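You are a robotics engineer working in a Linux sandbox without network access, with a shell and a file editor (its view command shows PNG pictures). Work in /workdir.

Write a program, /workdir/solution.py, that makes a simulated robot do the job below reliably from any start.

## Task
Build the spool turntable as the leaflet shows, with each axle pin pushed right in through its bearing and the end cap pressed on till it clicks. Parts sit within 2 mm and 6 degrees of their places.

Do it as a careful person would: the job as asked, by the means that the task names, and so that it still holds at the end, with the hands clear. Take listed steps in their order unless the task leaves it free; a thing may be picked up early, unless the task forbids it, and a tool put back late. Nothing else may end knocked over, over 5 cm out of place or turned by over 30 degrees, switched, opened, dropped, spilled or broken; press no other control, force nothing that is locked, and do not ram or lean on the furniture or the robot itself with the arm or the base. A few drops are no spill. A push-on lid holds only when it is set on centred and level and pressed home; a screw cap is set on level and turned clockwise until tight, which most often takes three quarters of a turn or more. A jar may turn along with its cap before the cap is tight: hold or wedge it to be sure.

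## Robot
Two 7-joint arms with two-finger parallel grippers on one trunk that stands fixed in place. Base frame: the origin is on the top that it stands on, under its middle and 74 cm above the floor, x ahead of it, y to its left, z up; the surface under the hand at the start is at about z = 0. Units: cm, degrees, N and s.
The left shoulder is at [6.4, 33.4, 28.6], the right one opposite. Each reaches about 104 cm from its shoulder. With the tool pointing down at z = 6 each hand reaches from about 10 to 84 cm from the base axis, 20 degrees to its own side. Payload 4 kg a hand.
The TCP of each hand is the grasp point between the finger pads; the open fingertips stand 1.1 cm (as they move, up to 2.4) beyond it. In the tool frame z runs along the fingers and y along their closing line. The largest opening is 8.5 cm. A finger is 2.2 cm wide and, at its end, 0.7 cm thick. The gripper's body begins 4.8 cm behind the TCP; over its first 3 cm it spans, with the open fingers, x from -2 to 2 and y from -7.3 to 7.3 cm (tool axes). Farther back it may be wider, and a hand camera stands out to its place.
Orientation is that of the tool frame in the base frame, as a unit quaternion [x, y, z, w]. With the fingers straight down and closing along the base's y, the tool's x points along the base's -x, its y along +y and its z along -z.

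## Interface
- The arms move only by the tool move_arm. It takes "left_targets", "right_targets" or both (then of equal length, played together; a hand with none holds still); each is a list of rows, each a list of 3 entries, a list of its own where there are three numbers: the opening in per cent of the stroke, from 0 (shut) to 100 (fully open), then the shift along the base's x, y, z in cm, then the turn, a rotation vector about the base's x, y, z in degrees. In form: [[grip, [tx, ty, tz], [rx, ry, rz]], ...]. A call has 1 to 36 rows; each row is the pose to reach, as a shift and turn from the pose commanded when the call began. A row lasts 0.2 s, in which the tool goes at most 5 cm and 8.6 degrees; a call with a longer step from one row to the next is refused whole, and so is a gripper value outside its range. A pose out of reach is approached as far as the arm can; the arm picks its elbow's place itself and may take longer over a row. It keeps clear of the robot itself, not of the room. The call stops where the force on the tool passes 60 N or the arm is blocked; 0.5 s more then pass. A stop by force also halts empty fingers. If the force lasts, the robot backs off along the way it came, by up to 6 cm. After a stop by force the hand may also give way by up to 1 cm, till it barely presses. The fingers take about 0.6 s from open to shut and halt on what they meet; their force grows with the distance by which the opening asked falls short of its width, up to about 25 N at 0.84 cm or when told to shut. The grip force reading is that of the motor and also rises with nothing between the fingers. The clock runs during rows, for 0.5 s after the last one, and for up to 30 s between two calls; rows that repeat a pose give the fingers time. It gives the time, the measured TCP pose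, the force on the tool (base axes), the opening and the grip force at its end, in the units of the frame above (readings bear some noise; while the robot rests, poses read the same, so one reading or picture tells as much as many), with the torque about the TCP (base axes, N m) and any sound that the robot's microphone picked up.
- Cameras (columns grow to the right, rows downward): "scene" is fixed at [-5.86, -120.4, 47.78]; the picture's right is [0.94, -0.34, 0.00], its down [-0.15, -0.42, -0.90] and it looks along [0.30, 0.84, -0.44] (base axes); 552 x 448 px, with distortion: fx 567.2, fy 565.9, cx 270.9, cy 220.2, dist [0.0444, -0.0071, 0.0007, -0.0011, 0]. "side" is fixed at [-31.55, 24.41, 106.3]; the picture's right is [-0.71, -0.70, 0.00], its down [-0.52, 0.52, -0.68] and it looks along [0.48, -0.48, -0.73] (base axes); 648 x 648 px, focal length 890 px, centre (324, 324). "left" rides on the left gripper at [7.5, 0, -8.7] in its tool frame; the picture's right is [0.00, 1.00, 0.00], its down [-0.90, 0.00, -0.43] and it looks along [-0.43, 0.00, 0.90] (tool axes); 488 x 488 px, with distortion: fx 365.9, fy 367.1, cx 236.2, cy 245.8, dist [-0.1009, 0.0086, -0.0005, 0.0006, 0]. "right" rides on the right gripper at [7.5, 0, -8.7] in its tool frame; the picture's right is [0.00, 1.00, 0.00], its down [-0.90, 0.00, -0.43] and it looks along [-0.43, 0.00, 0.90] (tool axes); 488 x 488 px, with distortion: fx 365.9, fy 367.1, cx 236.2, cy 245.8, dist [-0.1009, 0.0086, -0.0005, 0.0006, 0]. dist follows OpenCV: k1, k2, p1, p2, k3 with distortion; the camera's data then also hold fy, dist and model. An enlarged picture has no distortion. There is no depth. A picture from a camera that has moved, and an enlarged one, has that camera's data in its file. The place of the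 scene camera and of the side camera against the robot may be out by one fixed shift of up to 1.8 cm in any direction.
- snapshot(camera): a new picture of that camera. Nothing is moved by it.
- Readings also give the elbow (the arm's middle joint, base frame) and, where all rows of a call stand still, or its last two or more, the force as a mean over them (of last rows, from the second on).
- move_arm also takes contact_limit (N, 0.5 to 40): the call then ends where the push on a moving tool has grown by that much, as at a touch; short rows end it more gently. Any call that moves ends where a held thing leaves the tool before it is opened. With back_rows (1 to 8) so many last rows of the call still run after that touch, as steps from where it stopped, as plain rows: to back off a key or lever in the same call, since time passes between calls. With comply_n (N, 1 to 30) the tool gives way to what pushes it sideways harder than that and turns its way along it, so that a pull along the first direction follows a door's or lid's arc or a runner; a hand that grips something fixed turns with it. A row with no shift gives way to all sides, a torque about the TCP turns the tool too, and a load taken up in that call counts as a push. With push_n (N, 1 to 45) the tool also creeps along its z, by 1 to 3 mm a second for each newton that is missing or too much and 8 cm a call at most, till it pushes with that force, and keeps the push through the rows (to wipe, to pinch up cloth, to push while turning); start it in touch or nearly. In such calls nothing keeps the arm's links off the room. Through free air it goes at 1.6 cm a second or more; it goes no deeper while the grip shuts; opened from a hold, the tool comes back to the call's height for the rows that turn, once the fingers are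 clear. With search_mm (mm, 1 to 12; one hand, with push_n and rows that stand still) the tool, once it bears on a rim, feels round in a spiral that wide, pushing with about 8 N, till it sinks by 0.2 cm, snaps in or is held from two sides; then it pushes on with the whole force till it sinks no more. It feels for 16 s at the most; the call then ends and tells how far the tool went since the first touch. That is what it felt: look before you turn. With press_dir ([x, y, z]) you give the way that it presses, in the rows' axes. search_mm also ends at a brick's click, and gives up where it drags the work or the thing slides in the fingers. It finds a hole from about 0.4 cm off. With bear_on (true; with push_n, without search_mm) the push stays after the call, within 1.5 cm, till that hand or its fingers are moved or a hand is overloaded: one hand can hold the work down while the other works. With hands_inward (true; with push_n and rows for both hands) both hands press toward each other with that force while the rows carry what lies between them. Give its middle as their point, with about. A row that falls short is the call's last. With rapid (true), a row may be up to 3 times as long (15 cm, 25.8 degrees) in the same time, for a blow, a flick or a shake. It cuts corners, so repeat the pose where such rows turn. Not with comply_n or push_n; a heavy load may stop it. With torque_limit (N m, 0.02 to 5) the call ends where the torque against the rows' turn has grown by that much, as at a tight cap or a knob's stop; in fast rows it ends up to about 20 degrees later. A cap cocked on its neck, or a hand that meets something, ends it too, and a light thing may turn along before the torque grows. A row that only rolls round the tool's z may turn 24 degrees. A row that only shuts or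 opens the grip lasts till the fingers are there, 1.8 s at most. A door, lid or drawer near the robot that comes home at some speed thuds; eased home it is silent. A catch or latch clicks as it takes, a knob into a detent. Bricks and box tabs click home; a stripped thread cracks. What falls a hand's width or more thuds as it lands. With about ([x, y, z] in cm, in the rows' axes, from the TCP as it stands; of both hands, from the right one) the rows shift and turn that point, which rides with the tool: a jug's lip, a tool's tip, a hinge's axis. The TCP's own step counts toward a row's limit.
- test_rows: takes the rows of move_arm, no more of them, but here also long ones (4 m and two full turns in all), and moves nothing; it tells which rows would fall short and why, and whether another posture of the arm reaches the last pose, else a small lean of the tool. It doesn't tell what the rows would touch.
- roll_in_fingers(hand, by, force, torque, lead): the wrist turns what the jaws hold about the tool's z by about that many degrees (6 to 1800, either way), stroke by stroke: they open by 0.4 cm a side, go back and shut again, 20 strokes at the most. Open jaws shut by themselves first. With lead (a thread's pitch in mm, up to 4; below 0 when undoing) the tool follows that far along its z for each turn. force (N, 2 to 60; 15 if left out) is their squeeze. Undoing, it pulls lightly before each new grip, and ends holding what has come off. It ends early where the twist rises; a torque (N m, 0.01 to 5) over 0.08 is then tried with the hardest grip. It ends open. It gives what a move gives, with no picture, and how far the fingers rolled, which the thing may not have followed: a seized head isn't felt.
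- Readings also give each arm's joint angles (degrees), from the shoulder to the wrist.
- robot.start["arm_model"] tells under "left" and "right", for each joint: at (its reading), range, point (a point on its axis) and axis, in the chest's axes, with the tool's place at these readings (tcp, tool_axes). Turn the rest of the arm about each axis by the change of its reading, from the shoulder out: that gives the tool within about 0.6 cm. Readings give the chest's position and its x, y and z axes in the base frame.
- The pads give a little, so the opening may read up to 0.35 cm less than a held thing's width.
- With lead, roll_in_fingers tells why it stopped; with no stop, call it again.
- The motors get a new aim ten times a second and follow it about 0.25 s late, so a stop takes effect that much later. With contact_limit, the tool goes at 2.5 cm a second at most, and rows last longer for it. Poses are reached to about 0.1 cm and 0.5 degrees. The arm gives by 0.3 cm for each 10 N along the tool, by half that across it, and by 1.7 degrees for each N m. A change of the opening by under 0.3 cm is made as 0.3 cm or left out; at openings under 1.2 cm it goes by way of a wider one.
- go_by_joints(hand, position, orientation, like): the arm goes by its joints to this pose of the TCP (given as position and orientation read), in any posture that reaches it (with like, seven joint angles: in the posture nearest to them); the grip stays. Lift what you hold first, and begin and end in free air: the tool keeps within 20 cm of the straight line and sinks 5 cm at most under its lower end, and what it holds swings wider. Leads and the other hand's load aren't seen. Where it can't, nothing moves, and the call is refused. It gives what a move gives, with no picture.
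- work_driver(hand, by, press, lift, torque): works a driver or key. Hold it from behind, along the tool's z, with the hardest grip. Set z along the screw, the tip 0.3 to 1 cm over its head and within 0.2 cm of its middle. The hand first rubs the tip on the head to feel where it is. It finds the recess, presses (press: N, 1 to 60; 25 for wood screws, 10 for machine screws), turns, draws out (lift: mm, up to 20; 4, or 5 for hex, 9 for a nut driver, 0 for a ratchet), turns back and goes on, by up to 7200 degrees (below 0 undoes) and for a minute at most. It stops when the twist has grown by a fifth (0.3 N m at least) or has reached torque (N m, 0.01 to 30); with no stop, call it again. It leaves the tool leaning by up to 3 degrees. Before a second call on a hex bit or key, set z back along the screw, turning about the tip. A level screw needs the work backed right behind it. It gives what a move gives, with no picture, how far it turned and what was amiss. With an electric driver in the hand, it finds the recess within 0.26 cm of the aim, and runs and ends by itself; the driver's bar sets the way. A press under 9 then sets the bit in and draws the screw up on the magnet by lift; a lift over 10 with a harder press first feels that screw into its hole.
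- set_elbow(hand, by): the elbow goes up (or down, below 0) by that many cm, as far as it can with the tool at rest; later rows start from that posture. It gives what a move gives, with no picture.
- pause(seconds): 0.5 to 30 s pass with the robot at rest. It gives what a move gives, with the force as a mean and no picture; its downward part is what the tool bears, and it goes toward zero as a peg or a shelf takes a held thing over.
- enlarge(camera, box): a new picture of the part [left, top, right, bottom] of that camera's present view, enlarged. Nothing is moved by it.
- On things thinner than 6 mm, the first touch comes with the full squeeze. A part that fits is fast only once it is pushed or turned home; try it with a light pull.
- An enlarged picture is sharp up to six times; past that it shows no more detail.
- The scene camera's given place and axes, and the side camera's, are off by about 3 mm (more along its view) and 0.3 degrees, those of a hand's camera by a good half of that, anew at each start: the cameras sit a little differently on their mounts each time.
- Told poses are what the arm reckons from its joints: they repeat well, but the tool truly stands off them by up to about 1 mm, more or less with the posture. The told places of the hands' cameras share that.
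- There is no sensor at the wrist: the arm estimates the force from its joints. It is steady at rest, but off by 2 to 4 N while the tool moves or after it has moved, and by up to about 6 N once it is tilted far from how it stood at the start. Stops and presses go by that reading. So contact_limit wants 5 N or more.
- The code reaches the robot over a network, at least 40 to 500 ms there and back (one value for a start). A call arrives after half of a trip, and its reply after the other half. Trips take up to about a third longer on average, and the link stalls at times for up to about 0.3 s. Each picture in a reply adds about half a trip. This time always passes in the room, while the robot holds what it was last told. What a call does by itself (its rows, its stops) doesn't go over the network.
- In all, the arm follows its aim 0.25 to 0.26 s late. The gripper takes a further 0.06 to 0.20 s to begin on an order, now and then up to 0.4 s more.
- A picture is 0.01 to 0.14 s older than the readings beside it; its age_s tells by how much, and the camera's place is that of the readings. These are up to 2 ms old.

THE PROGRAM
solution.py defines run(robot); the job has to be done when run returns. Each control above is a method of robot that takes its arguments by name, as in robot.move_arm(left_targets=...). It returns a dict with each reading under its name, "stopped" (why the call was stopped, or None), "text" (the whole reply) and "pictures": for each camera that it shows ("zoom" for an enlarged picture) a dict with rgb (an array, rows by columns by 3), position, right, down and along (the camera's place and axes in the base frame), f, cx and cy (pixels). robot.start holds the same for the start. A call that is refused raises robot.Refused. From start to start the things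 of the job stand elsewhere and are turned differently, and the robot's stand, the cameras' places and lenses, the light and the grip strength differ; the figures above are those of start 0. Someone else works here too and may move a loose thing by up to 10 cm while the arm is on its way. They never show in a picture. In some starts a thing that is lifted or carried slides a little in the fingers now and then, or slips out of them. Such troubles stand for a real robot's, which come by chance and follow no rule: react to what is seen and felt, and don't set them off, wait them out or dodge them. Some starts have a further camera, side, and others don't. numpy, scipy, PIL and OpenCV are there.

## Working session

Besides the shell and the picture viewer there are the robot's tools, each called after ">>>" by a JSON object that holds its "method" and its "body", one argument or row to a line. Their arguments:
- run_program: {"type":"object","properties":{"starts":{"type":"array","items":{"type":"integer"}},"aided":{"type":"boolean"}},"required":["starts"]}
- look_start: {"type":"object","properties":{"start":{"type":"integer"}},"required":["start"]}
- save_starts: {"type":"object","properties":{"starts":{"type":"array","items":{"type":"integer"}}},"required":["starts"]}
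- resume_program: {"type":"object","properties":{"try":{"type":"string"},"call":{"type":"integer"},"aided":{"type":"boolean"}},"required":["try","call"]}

Start 0 reads:
t: 0.0
left_position: [37.51, -2.65, 27.83]
left_orientation: [-0.001, 1.0, 0.0, 0.0]
left_contact_force: [0.1, -0.2, 0.2]
left_ft_torque: [0.02, 0.01, -0.01]
left_width: 8.52
left_finger_force: 0.1
left_joint angles: [44.0, 24.4, -6.7, 80.8, 2.8, 74.9, 129.1]
left_elbow: [18.91, 21.31, 66.89]
right_position: [48.6, -57.41, 24.11]
right_orientation: [0.0, 1.0, 0.0, 0.0]
right_contact_force: [-0.1, 0.2, 0.0]
right_ft_torque: [-0.05, -0.02, 0.0]
right_width: 8.52
right_finger_force: 0.1
right_joint angles: [-11.9, 29.1, 28.9, 83.1, -14.4, 71.5, -137.7]
right_elbow: [26.22, -37.88, 65.19]
chest position: [0.0, -0.01, 28.58]
chest axes: [[1.0, 0.0, 0.0], [0.0, 1.0, 0.0], [0.0, 0.0, 1.0]]
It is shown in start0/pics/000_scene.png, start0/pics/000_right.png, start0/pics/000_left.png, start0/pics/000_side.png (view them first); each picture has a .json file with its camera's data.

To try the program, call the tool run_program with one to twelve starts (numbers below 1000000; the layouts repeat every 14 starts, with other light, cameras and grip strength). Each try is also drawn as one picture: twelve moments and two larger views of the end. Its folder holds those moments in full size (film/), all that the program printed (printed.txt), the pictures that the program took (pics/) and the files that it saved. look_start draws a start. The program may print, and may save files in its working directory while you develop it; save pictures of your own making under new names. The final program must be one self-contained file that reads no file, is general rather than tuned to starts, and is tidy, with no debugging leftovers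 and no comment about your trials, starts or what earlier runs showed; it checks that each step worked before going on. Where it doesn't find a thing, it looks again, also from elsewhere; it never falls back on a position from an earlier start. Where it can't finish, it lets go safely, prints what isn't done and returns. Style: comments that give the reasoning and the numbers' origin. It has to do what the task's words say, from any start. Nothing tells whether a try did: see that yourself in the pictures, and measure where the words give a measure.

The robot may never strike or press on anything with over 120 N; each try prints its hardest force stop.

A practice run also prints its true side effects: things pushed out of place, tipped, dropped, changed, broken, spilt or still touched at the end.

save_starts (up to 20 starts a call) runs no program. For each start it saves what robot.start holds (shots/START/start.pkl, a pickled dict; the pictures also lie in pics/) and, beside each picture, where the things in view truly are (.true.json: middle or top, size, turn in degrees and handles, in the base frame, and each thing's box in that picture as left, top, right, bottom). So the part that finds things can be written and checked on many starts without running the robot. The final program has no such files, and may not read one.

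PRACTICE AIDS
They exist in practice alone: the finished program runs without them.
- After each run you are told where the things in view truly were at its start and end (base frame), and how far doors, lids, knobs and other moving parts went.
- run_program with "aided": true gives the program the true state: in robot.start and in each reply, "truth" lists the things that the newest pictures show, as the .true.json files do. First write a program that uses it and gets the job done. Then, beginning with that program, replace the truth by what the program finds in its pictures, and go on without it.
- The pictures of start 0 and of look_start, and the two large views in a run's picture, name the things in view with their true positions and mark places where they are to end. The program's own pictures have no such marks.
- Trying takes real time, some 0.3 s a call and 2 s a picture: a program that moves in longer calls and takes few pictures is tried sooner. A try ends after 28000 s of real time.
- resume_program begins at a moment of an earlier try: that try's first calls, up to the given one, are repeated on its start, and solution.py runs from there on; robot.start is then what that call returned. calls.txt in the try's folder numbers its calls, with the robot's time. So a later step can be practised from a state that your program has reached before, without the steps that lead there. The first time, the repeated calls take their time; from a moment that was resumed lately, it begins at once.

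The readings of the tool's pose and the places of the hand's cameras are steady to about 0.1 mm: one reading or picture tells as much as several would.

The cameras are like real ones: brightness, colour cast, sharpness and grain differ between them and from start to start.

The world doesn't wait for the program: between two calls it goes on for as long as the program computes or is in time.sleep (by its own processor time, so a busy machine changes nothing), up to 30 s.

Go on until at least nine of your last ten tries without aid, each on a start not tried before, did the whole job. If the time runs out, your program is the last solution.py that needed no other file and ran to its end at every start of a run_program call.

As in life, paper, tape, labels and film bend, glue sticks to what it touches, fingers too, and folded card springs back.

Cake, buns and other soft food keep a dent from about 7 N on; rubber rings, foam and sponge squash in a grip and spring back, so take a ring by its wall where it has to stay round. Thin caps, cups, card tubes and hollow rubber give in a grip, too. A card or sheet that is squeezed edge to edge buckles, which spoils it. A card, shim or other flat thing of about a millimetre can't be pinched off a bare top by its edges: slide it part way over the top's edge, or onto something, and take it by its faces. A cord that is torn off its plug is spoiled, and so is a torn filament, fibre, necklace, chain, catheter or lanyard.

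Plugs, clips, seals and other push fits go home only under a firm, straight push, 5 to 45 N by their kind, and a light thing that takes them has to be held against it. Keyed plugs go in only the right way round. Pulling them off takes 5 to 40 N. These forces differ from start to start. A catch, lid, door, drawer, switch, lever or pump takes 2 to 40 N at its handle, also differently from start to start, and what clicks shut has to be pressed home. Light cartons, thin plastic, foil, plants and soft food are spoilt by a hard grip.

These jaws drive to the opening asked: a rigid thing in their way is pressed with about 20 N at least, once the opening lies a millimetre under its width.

```bash
cd /workdir; ls -laR . | head -60; cat start0/pics/*.json
```

```text
.:
total 16
drwxr-xr-x  4 agent agent 4096 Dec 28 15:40 .
drwxr-xr-x 22 root  root  4096 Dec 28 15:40 ..
drwxr-xr-x  2 agent agent 4096 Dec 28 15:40 pics
drwxr-xr-x  3 agent agent 4096 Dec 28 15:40 start0

./pics:
total 8
drwxr-xr-x 2 agent agent 4096 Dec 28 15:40 .
drwxr-xr-x 4 agent agent 4096 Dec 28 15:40 ..

./start0:
total 12
drwxr-xr-x 3 agent agent 4096 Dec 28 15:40 .
drwxr-xr-x 4 agent agent 4096 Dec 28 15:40 ..
drwxr-xr-x 2 agent agent 4096 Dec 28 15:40 pics

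./start0/pics:
total 1456
drwxr-xr-x 2 agent agent   4096 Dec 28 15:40 .
drwxr-xr-x 3 agent agent   4096 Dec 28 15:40 ..
-rw-r--r-- 1 agent agent    269 Jan  1  1970 000_left.json
-rw-r--r-- 1 agent agent 297086 Jan  1  1970 000_left.png
-rw-r--r-- 1 agent agent    266 Jan  1  1970 000_right.json
-rw-r--r-- 1 agent agent 263686 Jan  1  1970 000_right.png
-rw-r--r-- 1 agent agent    275 Jan  1  1970 000_scene.json
-rw-r--r-- 1 agent agent 396832 Jan  1  1970 000_scene.png
-rw-r--r-- 1 agent agent    197 Jan  1  1970 000_side.json
-rw-r--r-- 1 agent agent 501773 Jan  1  1970 000_side.png
{"position": [29.95, -2.63, 36.58], "right": [-0.0024, 1.0, -0.0021], "down": [0.903, 0.003, 0.4296], "along": [0.4296, -0.001, -0.903], "f": 365.9, "cx": 236.2, "cy": 245.8, "fy": 367.1, "dist": [-0.1009, 0.0086, -0.0005, 0.0006, 0], "model": "radial", "age_s": 0.089}{"position": [41.07, -57.46, 32.84], "right": [-0.0016, 1.0, -0.0008], "down": [0.9028, 0.0018, 0.43], "along": [0.43, 0.0, -0.9028], "f": 365.9, "cx": 236.2, "cy": 245.8, "fy": 367.1, "dist": [-0.1009, 0.0086, -0.0005, 0.0006, 0], "model": "radial", "age_s": 0.093}{"position": [-5.86, -120.4, 47.78], "right": [0.9404, -0.3401, 0.0], "down": [-0.1513, -0.4184, -0.8956], "along": [0.3046, 0.8422, -0.4449], "f": 567.2, "cx": 270.9, "cy": 220.2, "fy": 565.9, "dist": [0.0444, -0.0071, 0.0007, -0.0011, 0], "model": "radial", "age_s": 0.102}{"position": [-31.55, 24.41, 106.3], "right": [-0.7119, -0.7023, 0.0], "down": [-0.5155, 0.5226, -0.6791], "along": [0.4769, -0.4834, -0.7341], "f": 890.2, "cx": 324.0, "cy": 324.0, "age_s": 0.089}
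```

View /workdir/start0/pics/000_scene.png

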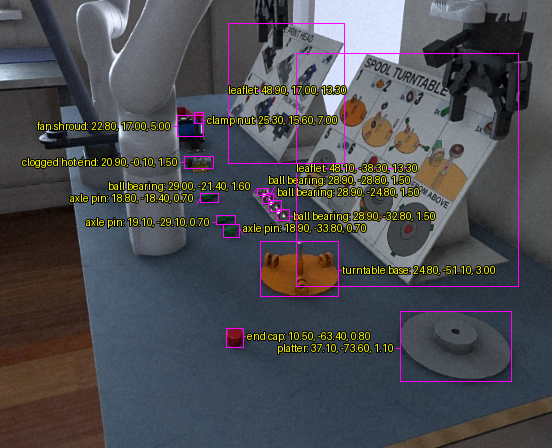

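View /workdir/start0/pics/000_right.png

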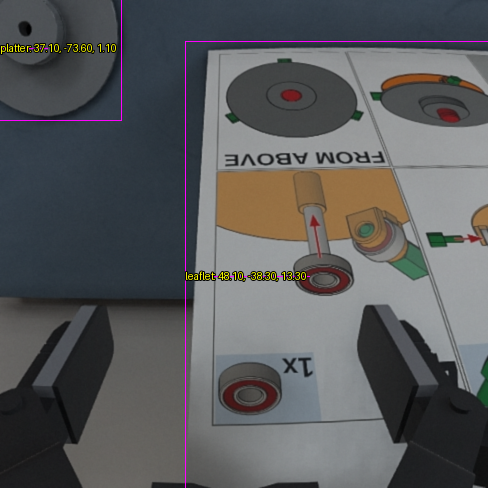

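View /workdir/start0/pics/000_left.png

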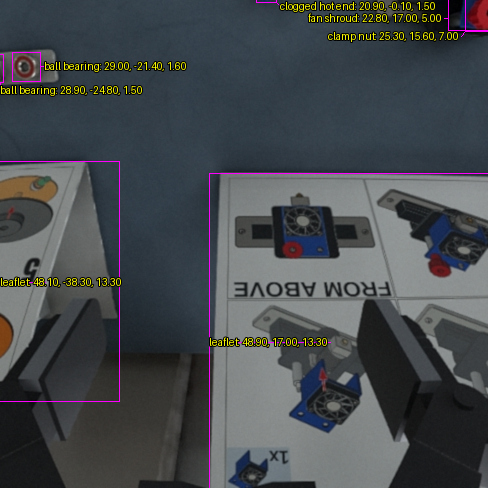

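View /workdir/start0/pics/000_side.png

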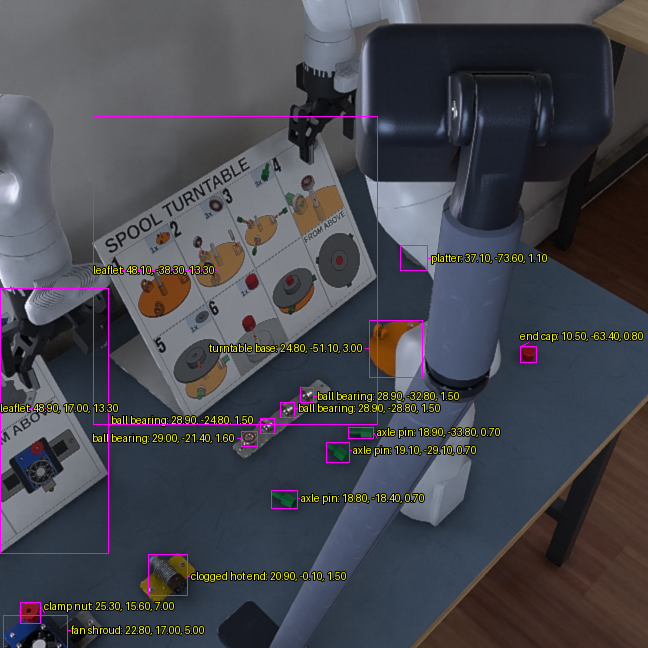

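>>> {"method": "save_starts", "body": {
  "starts": [0,1,2,3,4,5,6,7,8,9,10,11,12,13]
}}

```text
shots/0: start.pkl, pics/000_scene.true.json, pics/000_right.true.json, pics/000_left.true.json, pics/000_side.true.json
shots/1: start.pkl, pics/000_scene.true.json, pics/000_right.true.json, pics/000_left.true.json, pics/000_side.true.json
shots/2: start.pkl, pics/000_scene.true.json, pics/000_right.true.json, pics/000_left.true.json, pics/000_side.true.json
shots/3: start.pkl, pics/000_scene.true.json, pics/000_right.true.json, pics/000_left.true.json, pics/000_side.true.json
shots/4: start.pkl, pics/000_scene.true.json, pics/000_right.true.json, pics/000_left.true.json, pics/000_side.true.json
shots/5: start.pkl, pics/000_scene.true.json, pics/000_right.true.json, pics/000_left.true.json, pics/000_side.true.json
shots/6: start.pkl, pics/000_scene.true.json, pics/000_right.true.json, pics/000_left.true.json, pics/000_side.true.json
shots/7: start.pkl, pics/000_scene.true.json, pics/000_right.true.json, pics/000_left.true.json, pics/000_side.true.json
shots/8: start.pkl, pics/000_scene.true.json, pics/000_right.true.json, pics/000_left.true.json, pics/000_side.true.json
shots/9: start.pkl, pics/000_scene.true.json, pics/000_right.true.json, pics/000_left.true.json, pics/000_side.true.json
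shots/10: start.pkl, pics/000_scene.true.json, pics/000_right.true.json, pics/000_left.true.json, pics/000_side.true.json
shots/11: start.pkl, pics/000_scene.true.json, pics/000_right.true.json, pics/000_left.true.json, pics/000_side.true.json
shots/12: start.pkl, pics/000_scene.true.json, pics/000_right.true.json, pics/000_left.true.json, pics/000_side.true.json
shots/13: start.pkl, pics/000_scene.true.json, pics/000_right.true.json, pics/000_left.true.json, pics/000_side.true.json
```

```bash
cd /workdir; nproc; free -g; python3 -c "
import sys, numpy, scipy, cv2, PIL; print(sys.version, numpy.__version__, scipy.__version__, cv2.__version__, PIL.__version__)"; pip list 2>/dev/null | head -50
```

```text
2
               total        used        free      shared  buff/cache   available
Mem:               3           0           3           0           0           3
Swap:              0           0           0
3.13.15 (main, Aug  5 2026, 12:25:43) [GCC 15.3.0] 2.3.5 1.16.1 4.12.0 12.3.0
```

```bash
cd /workdir; ls -R shots/0; cat shots/0/pics/000_scene.true.json; echo; python3 -c "
import pickle
s=pickle.load(open('shots/0/start.pkl','rb'))
for k,v in s.items():
    if k=='pictures':
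        for c,p in v.items(): print(c,{a:(b if a!='rgb' else b.shape) for a,b in p.items()})
    else: print(k,':',v)
"
```

```text
shots/0:
pics
start.pkl

shots/0/pics:
000_left.json
000_left.png
000_left.true.json
000_right.json
000_right.png
000_right.true.json
000_scene.json
000_scene.png
000_scene.true.json
000_side.json
000_side.png
000_side.true.json
{"time_s": 0.0, "things": [{"name": "turntable base", "centre": [24.8, -51.1, 3.0], "size": [12.2, 12.2, 6.0], "yaw": -139.0, "tilt": 0, "foot_top_z": [0.0, 6.0], "box": [260, 241, 338, 296]}, {"name": "ball bearing", "centre": [28.9, -24.8, 1.5], "size": [2.2, 2.2, 0.7], "yaw": 0.0, "tilt": 90, "foot_top_z": [0.3, 2.7], "box": [262, 193, 273, 203]}, {"name": "axle pin", "centre": [18.9, -33.8, 0.7], "size": [1.4, 1.6, 3.5], "yaw": -141.0, "tilt": 90, "foot_top_z": [0.0, 1.4], "box": [223, 224, 239, 237]}, {"name": "ball bearing", "centre": [28.9, -28.8, 1.5], "size": [2.2, 2.2, 0.7], "yaw": 0.0, "tilt": 90, "foot_top_z": [0.3, 2.7], "box": [268, 200, 281, 211]}, {"name": "axle pin", "centre": [19.1, -29.1, 0.7], "size": [1.4, 1.6, 3.5], "yaw": -175.0, "tilt": 90, "foot_top_z": [0.0, 1.4], "box": [216, 215, 235, 224]}, {"name": "ball bearing", "centre": [28.9, -32.8, 1.5], "size": [2.2, 2.2, 0.7], "yaw": 0.0, "tilt": 90, "foot_top_z": [0.3, 2.7], "box": [276, 209, 289, 220]}, {"name": "axle pin", "centre": [18.8, -18.4, 0.7], "size": [1.4, 1.6, 3.5], "yaw": -166.0, "tilt": 90, "foot_top_z": [0.0, 1.4], "box": [200, 193, 218, 202]}, {"name": "ball bearing", "centre": [29.0, -21.4, 1.6], "size": [2.2, 2.2, 0.7], "yaw": -90.0, "tilt": 0, "foot_top_z": [1.2, 1.9], "box": [257, 188, 268, 195]}, {"name": "platter", "centre": [37.1, -73.6, 1.1], "size": [13.6, 13.6, 2.2], "yaw": 112.0, "tilt": 0, "foot_top_z": [0.0, 2.2],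 "box": [400, 311, 511, 381]}, {"name": "end cap", "centre": [10.5, -63.4, 0.8], "size": [2.2, 2.2, 1.5], "yaw": -25.0, "tilt": 0, "foot_top_z": [0.0, 1.5], "box": [226, 328, 243, 347]}, {"name": "leaflet", "centre": [48.1, -38.3, 13.3], "size": [42.0, 19.3, 26.5], "yaw": -88.0, "tilt": 0, "foot_top_z": [0.0, 26.5], "box": [296, 53, 518, 286]}, {"name": "leaflet", "centre": [48.9, 17.0, 13.3], "size": [42.0, 19.3, 26.5], "yaw": -90.0, "tilt": 0, "foot_top_z": [0.0, 26.5], "box": [228, 23, 344, 163]}, {"name": "clamp nut", "centre": [25.3, 15.6, 7.0], "size": [2.1, 2.1, 2.2], "yaw": -90.0, "tilt": 0, "foot_top_z": [5.9, 8.1], "box": [194, 112, 203, 123]}, {"name": "clogged hot end", "centre": [20.9, -0.1, 1.5], "size": [2.2, 6.7, 2.2], "yaw": -90.0, "tilt": 3, "foot_top_z": [0.3, 2.7], "box": [184, 156, 213, 168]}, {"name": "fan shroud", "centre": [22.8, 17.0, 5.0], "size": [4.4, 6.6, 3.8], "yaw": -90.0, "tilt": 0, "foot_top_z": [3.1, 6.9], "box": [177, 115, 203, 136]}]}
stopped : None
text : t: 0.0
left_position: [37.51, -2.65, 27.83]
left_orientation: [-0.001, 1.0, 0.0, 0.0]
left_contact_force: [0.1, -0.2, 0.2]
left_ft_torque: [0.02, 0.01, -0.01]
left_width: 8.52
left_finger_force: 0.1
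left_joint angles: [44.0, 24.4, -6.7, 80.8, 2.8, 74.9, 129.1]
left_elbow: [18.91, 21.31, 66.89]
right_position: [48.6, -57.41, 24.11]
right_orientation: [0.0, 1.0, 0.0, 0.0]
right_contact_force: [-0.1, 0.2, 0.0]
right_ft_torque: [-0.05, -0.02, 0.0]
right_width: 8.52
right_finger_force: 0.1
right_joint angles: [-11.9, 29.1, 28.9, 83.1, -14.4, 71.5, -137.7]
right_elbow: [26.22, -37.88, 65.19]
chest position: [0.0, -0.01, 28.58]
chest axes: [[1.0, 0.0, 0.0], [0.0, 1.0, 0.0], [0.0, 0.0, 1.0]]
t : 0.0
left_position : [37.51, -2.65, 27.83]
left_orientation : [-0.001, 1.0, 0.0, 0.0]
left_contact_force : [0.1, -0.2, 0.2]
left_ft_torque : [0.02, 0.01, -0.01]
left_width : 8.52
left_finger_force : 0.1
left_joint angles : [44.0, 24.4, -6.7, 80.8, 2.8, 74.9, 129.1]
left_elbow : [18.91, 21.31, 66.89]
right_position : [48.6, -57.41, 24.11]
right_orientation : [0.0, 1.0, 0.0, 0.0]
right_contact_force : [-0.1, 0.2, 0.0]
right_ft_torque : [-0.05, -0.02, 0.0]
right_width : 8.52
right_finger_force : 0.1
right_joint angles : [-11.9, 29.1, 28.9, 83.1, -14.4, 71.5, -137.7]
right_elbow : [26.22, -37.88, 65.19]
chest position : [0.0, -0.01, 28.58]
chest axes : [[1.0, 0.0, 0.0], [0.0, 1.0, 0.0], [0.0, 0.0, 1.0]]
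scene {'position': array([  -5.86, -120.4 ,   47.78]), 'right': array([ 0.9404, -0.3401,  0.    ]), 'down': array([-0.1513, -0.4184, -0.8956]), 'along': array([ 0.3046,  0.8422, -0.4449]), 'f': 567.2, 'cx': 270.9, 'cy': 220.2, 'fy': 565.9, 'dist': array([ 0.0444, -0.0071,  0.0007, -0.0011,  0.    ]), 'model': 'radial', 'age_s': 0.102, 'rgb': (448, 552, 3)}
right {'position': array([ 41.07, -57.46,  32.84]), 'right': array([-1.6e-03,  1.0e+00, -8.0e-04]), 'down': array([0.9028, 0.0018, 0.43  ]), 'along': array([ 0.43  ,  0.    , -0.9028]), 'f': 365.9, 'cx': 236.2, 'cy': 245.8, 'fy': 367.1, 'dist': array([-0.1009,  0.0086, -0.0005,  0.0006,  0.    ]), 'model': 'radial', 'age_s': 0.093, 'rgb': (488, 488, 3)}
left {'position': array([29.95, -2.63, 36.58]), 'right': array([-0.0024,  1.    , -0.0021]), 'down': array([0.903 , 0.003 , 0.4296]), 'along': array([ 0.4296, -0.001 , -0.903 ]), 'f': 365.9, 'cx': 236.2, 'cy': 245.8, 'fy': 367.1, 'dist': array([-0.1009,  0.0086, -0.0005,  0.0006,  0.    ]), 'model': 'radial', 'age_s': 0.089, 'rgb': (488, 488, 3)}
side {'position': array([-31.55,  24.41, 106.3 ]), 'right': array([-0.7119, -0.7023,  0.    ]), 'down': array([-0.5155,  0.5226, -0.6791]), 'along': array([ 0.4769, -0.4834, -0.7341]), 'f': 890.2, 'cx': 324.0, 'cy': 324.0, 'age_s': 0.089, 'rgb': (648, 648, 3)}
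arm_model : {'left': {'at': [44.0, 24.45, -6.67, 80.8, 2.82, 74.88, 129.14], 'range': [[-175.0, 175.0], [-126.0, 126.0], [-175.0, 175.0], [2.0, 145.0], [-175.0, 175.0], [-117.0, 117.0], [-175.0, 175.0]], 'point': [[6.0, 33.0, -12.83], [6.37, 33.39, 0.0], [13.08, 27.8, 19.16], [18.85, 21.34, 38.34], [31.08, 5.33, 32.95], [37.53, -2.61, 30.19], [37.52, -2.63, 13.44]], 'axis': [[0.0, 0.0, -1.0], [0.6946, 0.7194, 0.0], [0.2977, -0.2875, 0.9103], [0.766, 0.6411, -0.0481], [0.6101, -0.7484, -0.2602], [0.775, 0.6319, -0.0005], [0.0, -0.0008, -1.0]], 'slides': [False, False, False, False, False, False, False], 'tcp': [37.52, -2.64, -0.76], 'tool_axes': [[-1.0, -0.001, 0.0], [-0.001, 1.0, -0.0008], [0.0, -0.0008, -1.0]]}, 'right': {'at': [-11.91, 29.1, 28.92, 83.09, -14.39, 71.48, -137.65], 'range': [[-175.0, 175.0], [-126.0, 126.0], [-175.0, 175.0], [2.0, 145.0], [-175.0, 175.0], [-117.0, 117.0], [-175.0, 175.0]], 'point': [[6.0, -33.0, -12.83], [5.89, -33.53, 0.0], [15.77, -36.26, 18.39], [26.16, -37.88, 36.62], [41.15, -50.7, 29.85], [48.59, -57.45, 26.49], [48.61, -57.44, 9.74]], 'axis': [[0.0, 0.0, 1.0], [0.2064, 0.9785, 0.0], [-0.4759, 0.1004, -0.8737], [0.5941, 0.7692, -0.2352], [-0.7011, 0.6386, 0.3175], [0.6735, 0.7392, 0.0004], [-0.0004, -0.0002, 1.0]], 'slides': [False, False, False, False, False, False, False], 'tcp': [48.61, -57.43, -4.46], 'tool_axes': [[-1.0, -0.0002, -0.0004], [-0.0002, 1.0, 0.0002], [0.0004, 0.0002, -1.0]]}}
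```

```bash
cd /workdir; python3 -c "
import pickle, numpy as np, cv2
ims=[]
for i in range(14):
    s=pickle.load(open(f'shots/{i}/start.pkl','rb'))
    print(i, list(s['pictures'].keys()), s['left_position'], s['right_position'], s['pictures']['scene']['position'], s['pictures']['scene']['rgb'].shape, s['pictures']['left']['rgb'].shape, s['chest position'])
    im=s['pictures']['scene']['rgb']
    ims.append(cv2.resize(im,(552,448)))
ims+= [np.zeros_like(ims[0])]*2
for k in range(2):
    g=np.vstack([np.hstack(ims[k*8+r*3:k*8+r*3+3]) if r<2 else np.hstack(ims[k*8+6:k*8+8]+[np.zeros_like(ims[0])]) for r in range(3)])
    cv2.imwrite(f'pics/scenes{k}.png',g[:,:,::-1])
"
```

```text
0 ['scene', 'right', 'left', 'side'] [37.51, -2.65, 27.83] [48.6, -57.41, 24.11] [  -5.86 -120.4    47.78] (448, 552, 3) (488, 488, 3) [0.0, -0.01, 28.58]
1 ['scene', 'right', 'left', 'side'] [54.25, -3.23, 29.41] [45.06, -60.29, 24.85] [-55.71  71.24  45.16] (448, 552, 3) (488, 488, 3) [-0.01, 0.01, 28.56]
2 ['scene', 'right', 'left', 'side'] [54.35, -0.26, 33.56] [39.83, -58.59, 29.82] [60.51 44.85 54.51] (448, 552, 3) (488, 488, 3) [0.0, 0.01, 28.57]
3 ['scene', 'right', 'left', 'side'] [37.38, -4.25, 26.73] [38.92, -59.82, 26.46] [-38.23  31.27  30.44] (448, 552, 3) (488, 488, 3) [0.01, 0.01, 28.58]
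4 ['scene', 'right', 'left', 'side'] [37.52, -2.63, 26.35] [41.74, -50.25, 25.95] [28.48 87.34 38.89] (448, 552, 3) (488, 488, 3) [-0.0, 0.01, 28.57]
5 ['scene', 'right', 'left', 'side'] [37.64, -0.37, 25.59] [50.28, -57.81, 24.02] [ -23.25 -110.07   50.77] (448, 552, 3) (488, 488, 3) [-0.01, 0.0, 28.59]
6 ['scene', 'right', 'left', 'side'] [54.06, -5.91, 29.7] [36.33, -53.09, 34.69] [53.2  56.72 36.83] (448, 552, 3) (488, 488, 3) [-0.01, 0.0, 28.58]
7 ['scene', 'right', 'left', 'side'] [53.79, -7.51, 31.43] [43.78, -49.37, 24.58] [61.89 42.72 43.73] (448, 552, 3) (488, 488, 3) [-0.01, 0.01, 28.57]
8 ['scene', 'right', 'left', 'side'] [45.15, -8.42, 25.56] [43.2, -50.9, 28.76] [52.27 44.71 52.77] (448, 552, 3) (488, 488, 3) [-0.02, -0.0, 28.55]
9 ['scene', 'right', 'left', 'side'] [45.26, -8.16, 33.8] [38.83, -50.39, 31.34] [-11.3   43.67  31.  ] (448, 552, 3) (488, 488, 3) [0.0, -0.0, 28.58]
10 ['scene', 'right', 'left', 'side'] [45.23, -8.22, 34.69] [44.11, -52.51, 26.27] [-36.45  66.79  68.15] (448, 552, 3) (488, 488, 3) [0.01, 0.01, 28.6]
11 ['scene', 'right', 'left', 'side'] [45.23, -8.08, 29.49] [45.31, -47.06, 30.11] [-24.24  36.13  42.64] (448, 552, 3) (488, 488, 3) [0.03, -0.0, 28.58]
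12 ['scene', 'right', 'left', 'side'] [37.61, -1.05, 24.21] [36.09, -47.71, 33.31] [-55.68  67.83  39.33] (448, 552, 3) (488, 488, 3) [-0.0, 0.0, 28.59]
13 ['scene', 'right', 'left', 'side'] [37.42, -3.92, 27.2] [41.97, -46.57, 27.07] [-61.42  50.18  51.17] (448, 552, 3) (488, 488, 3) [0.01, 0.0, 28.58]
```

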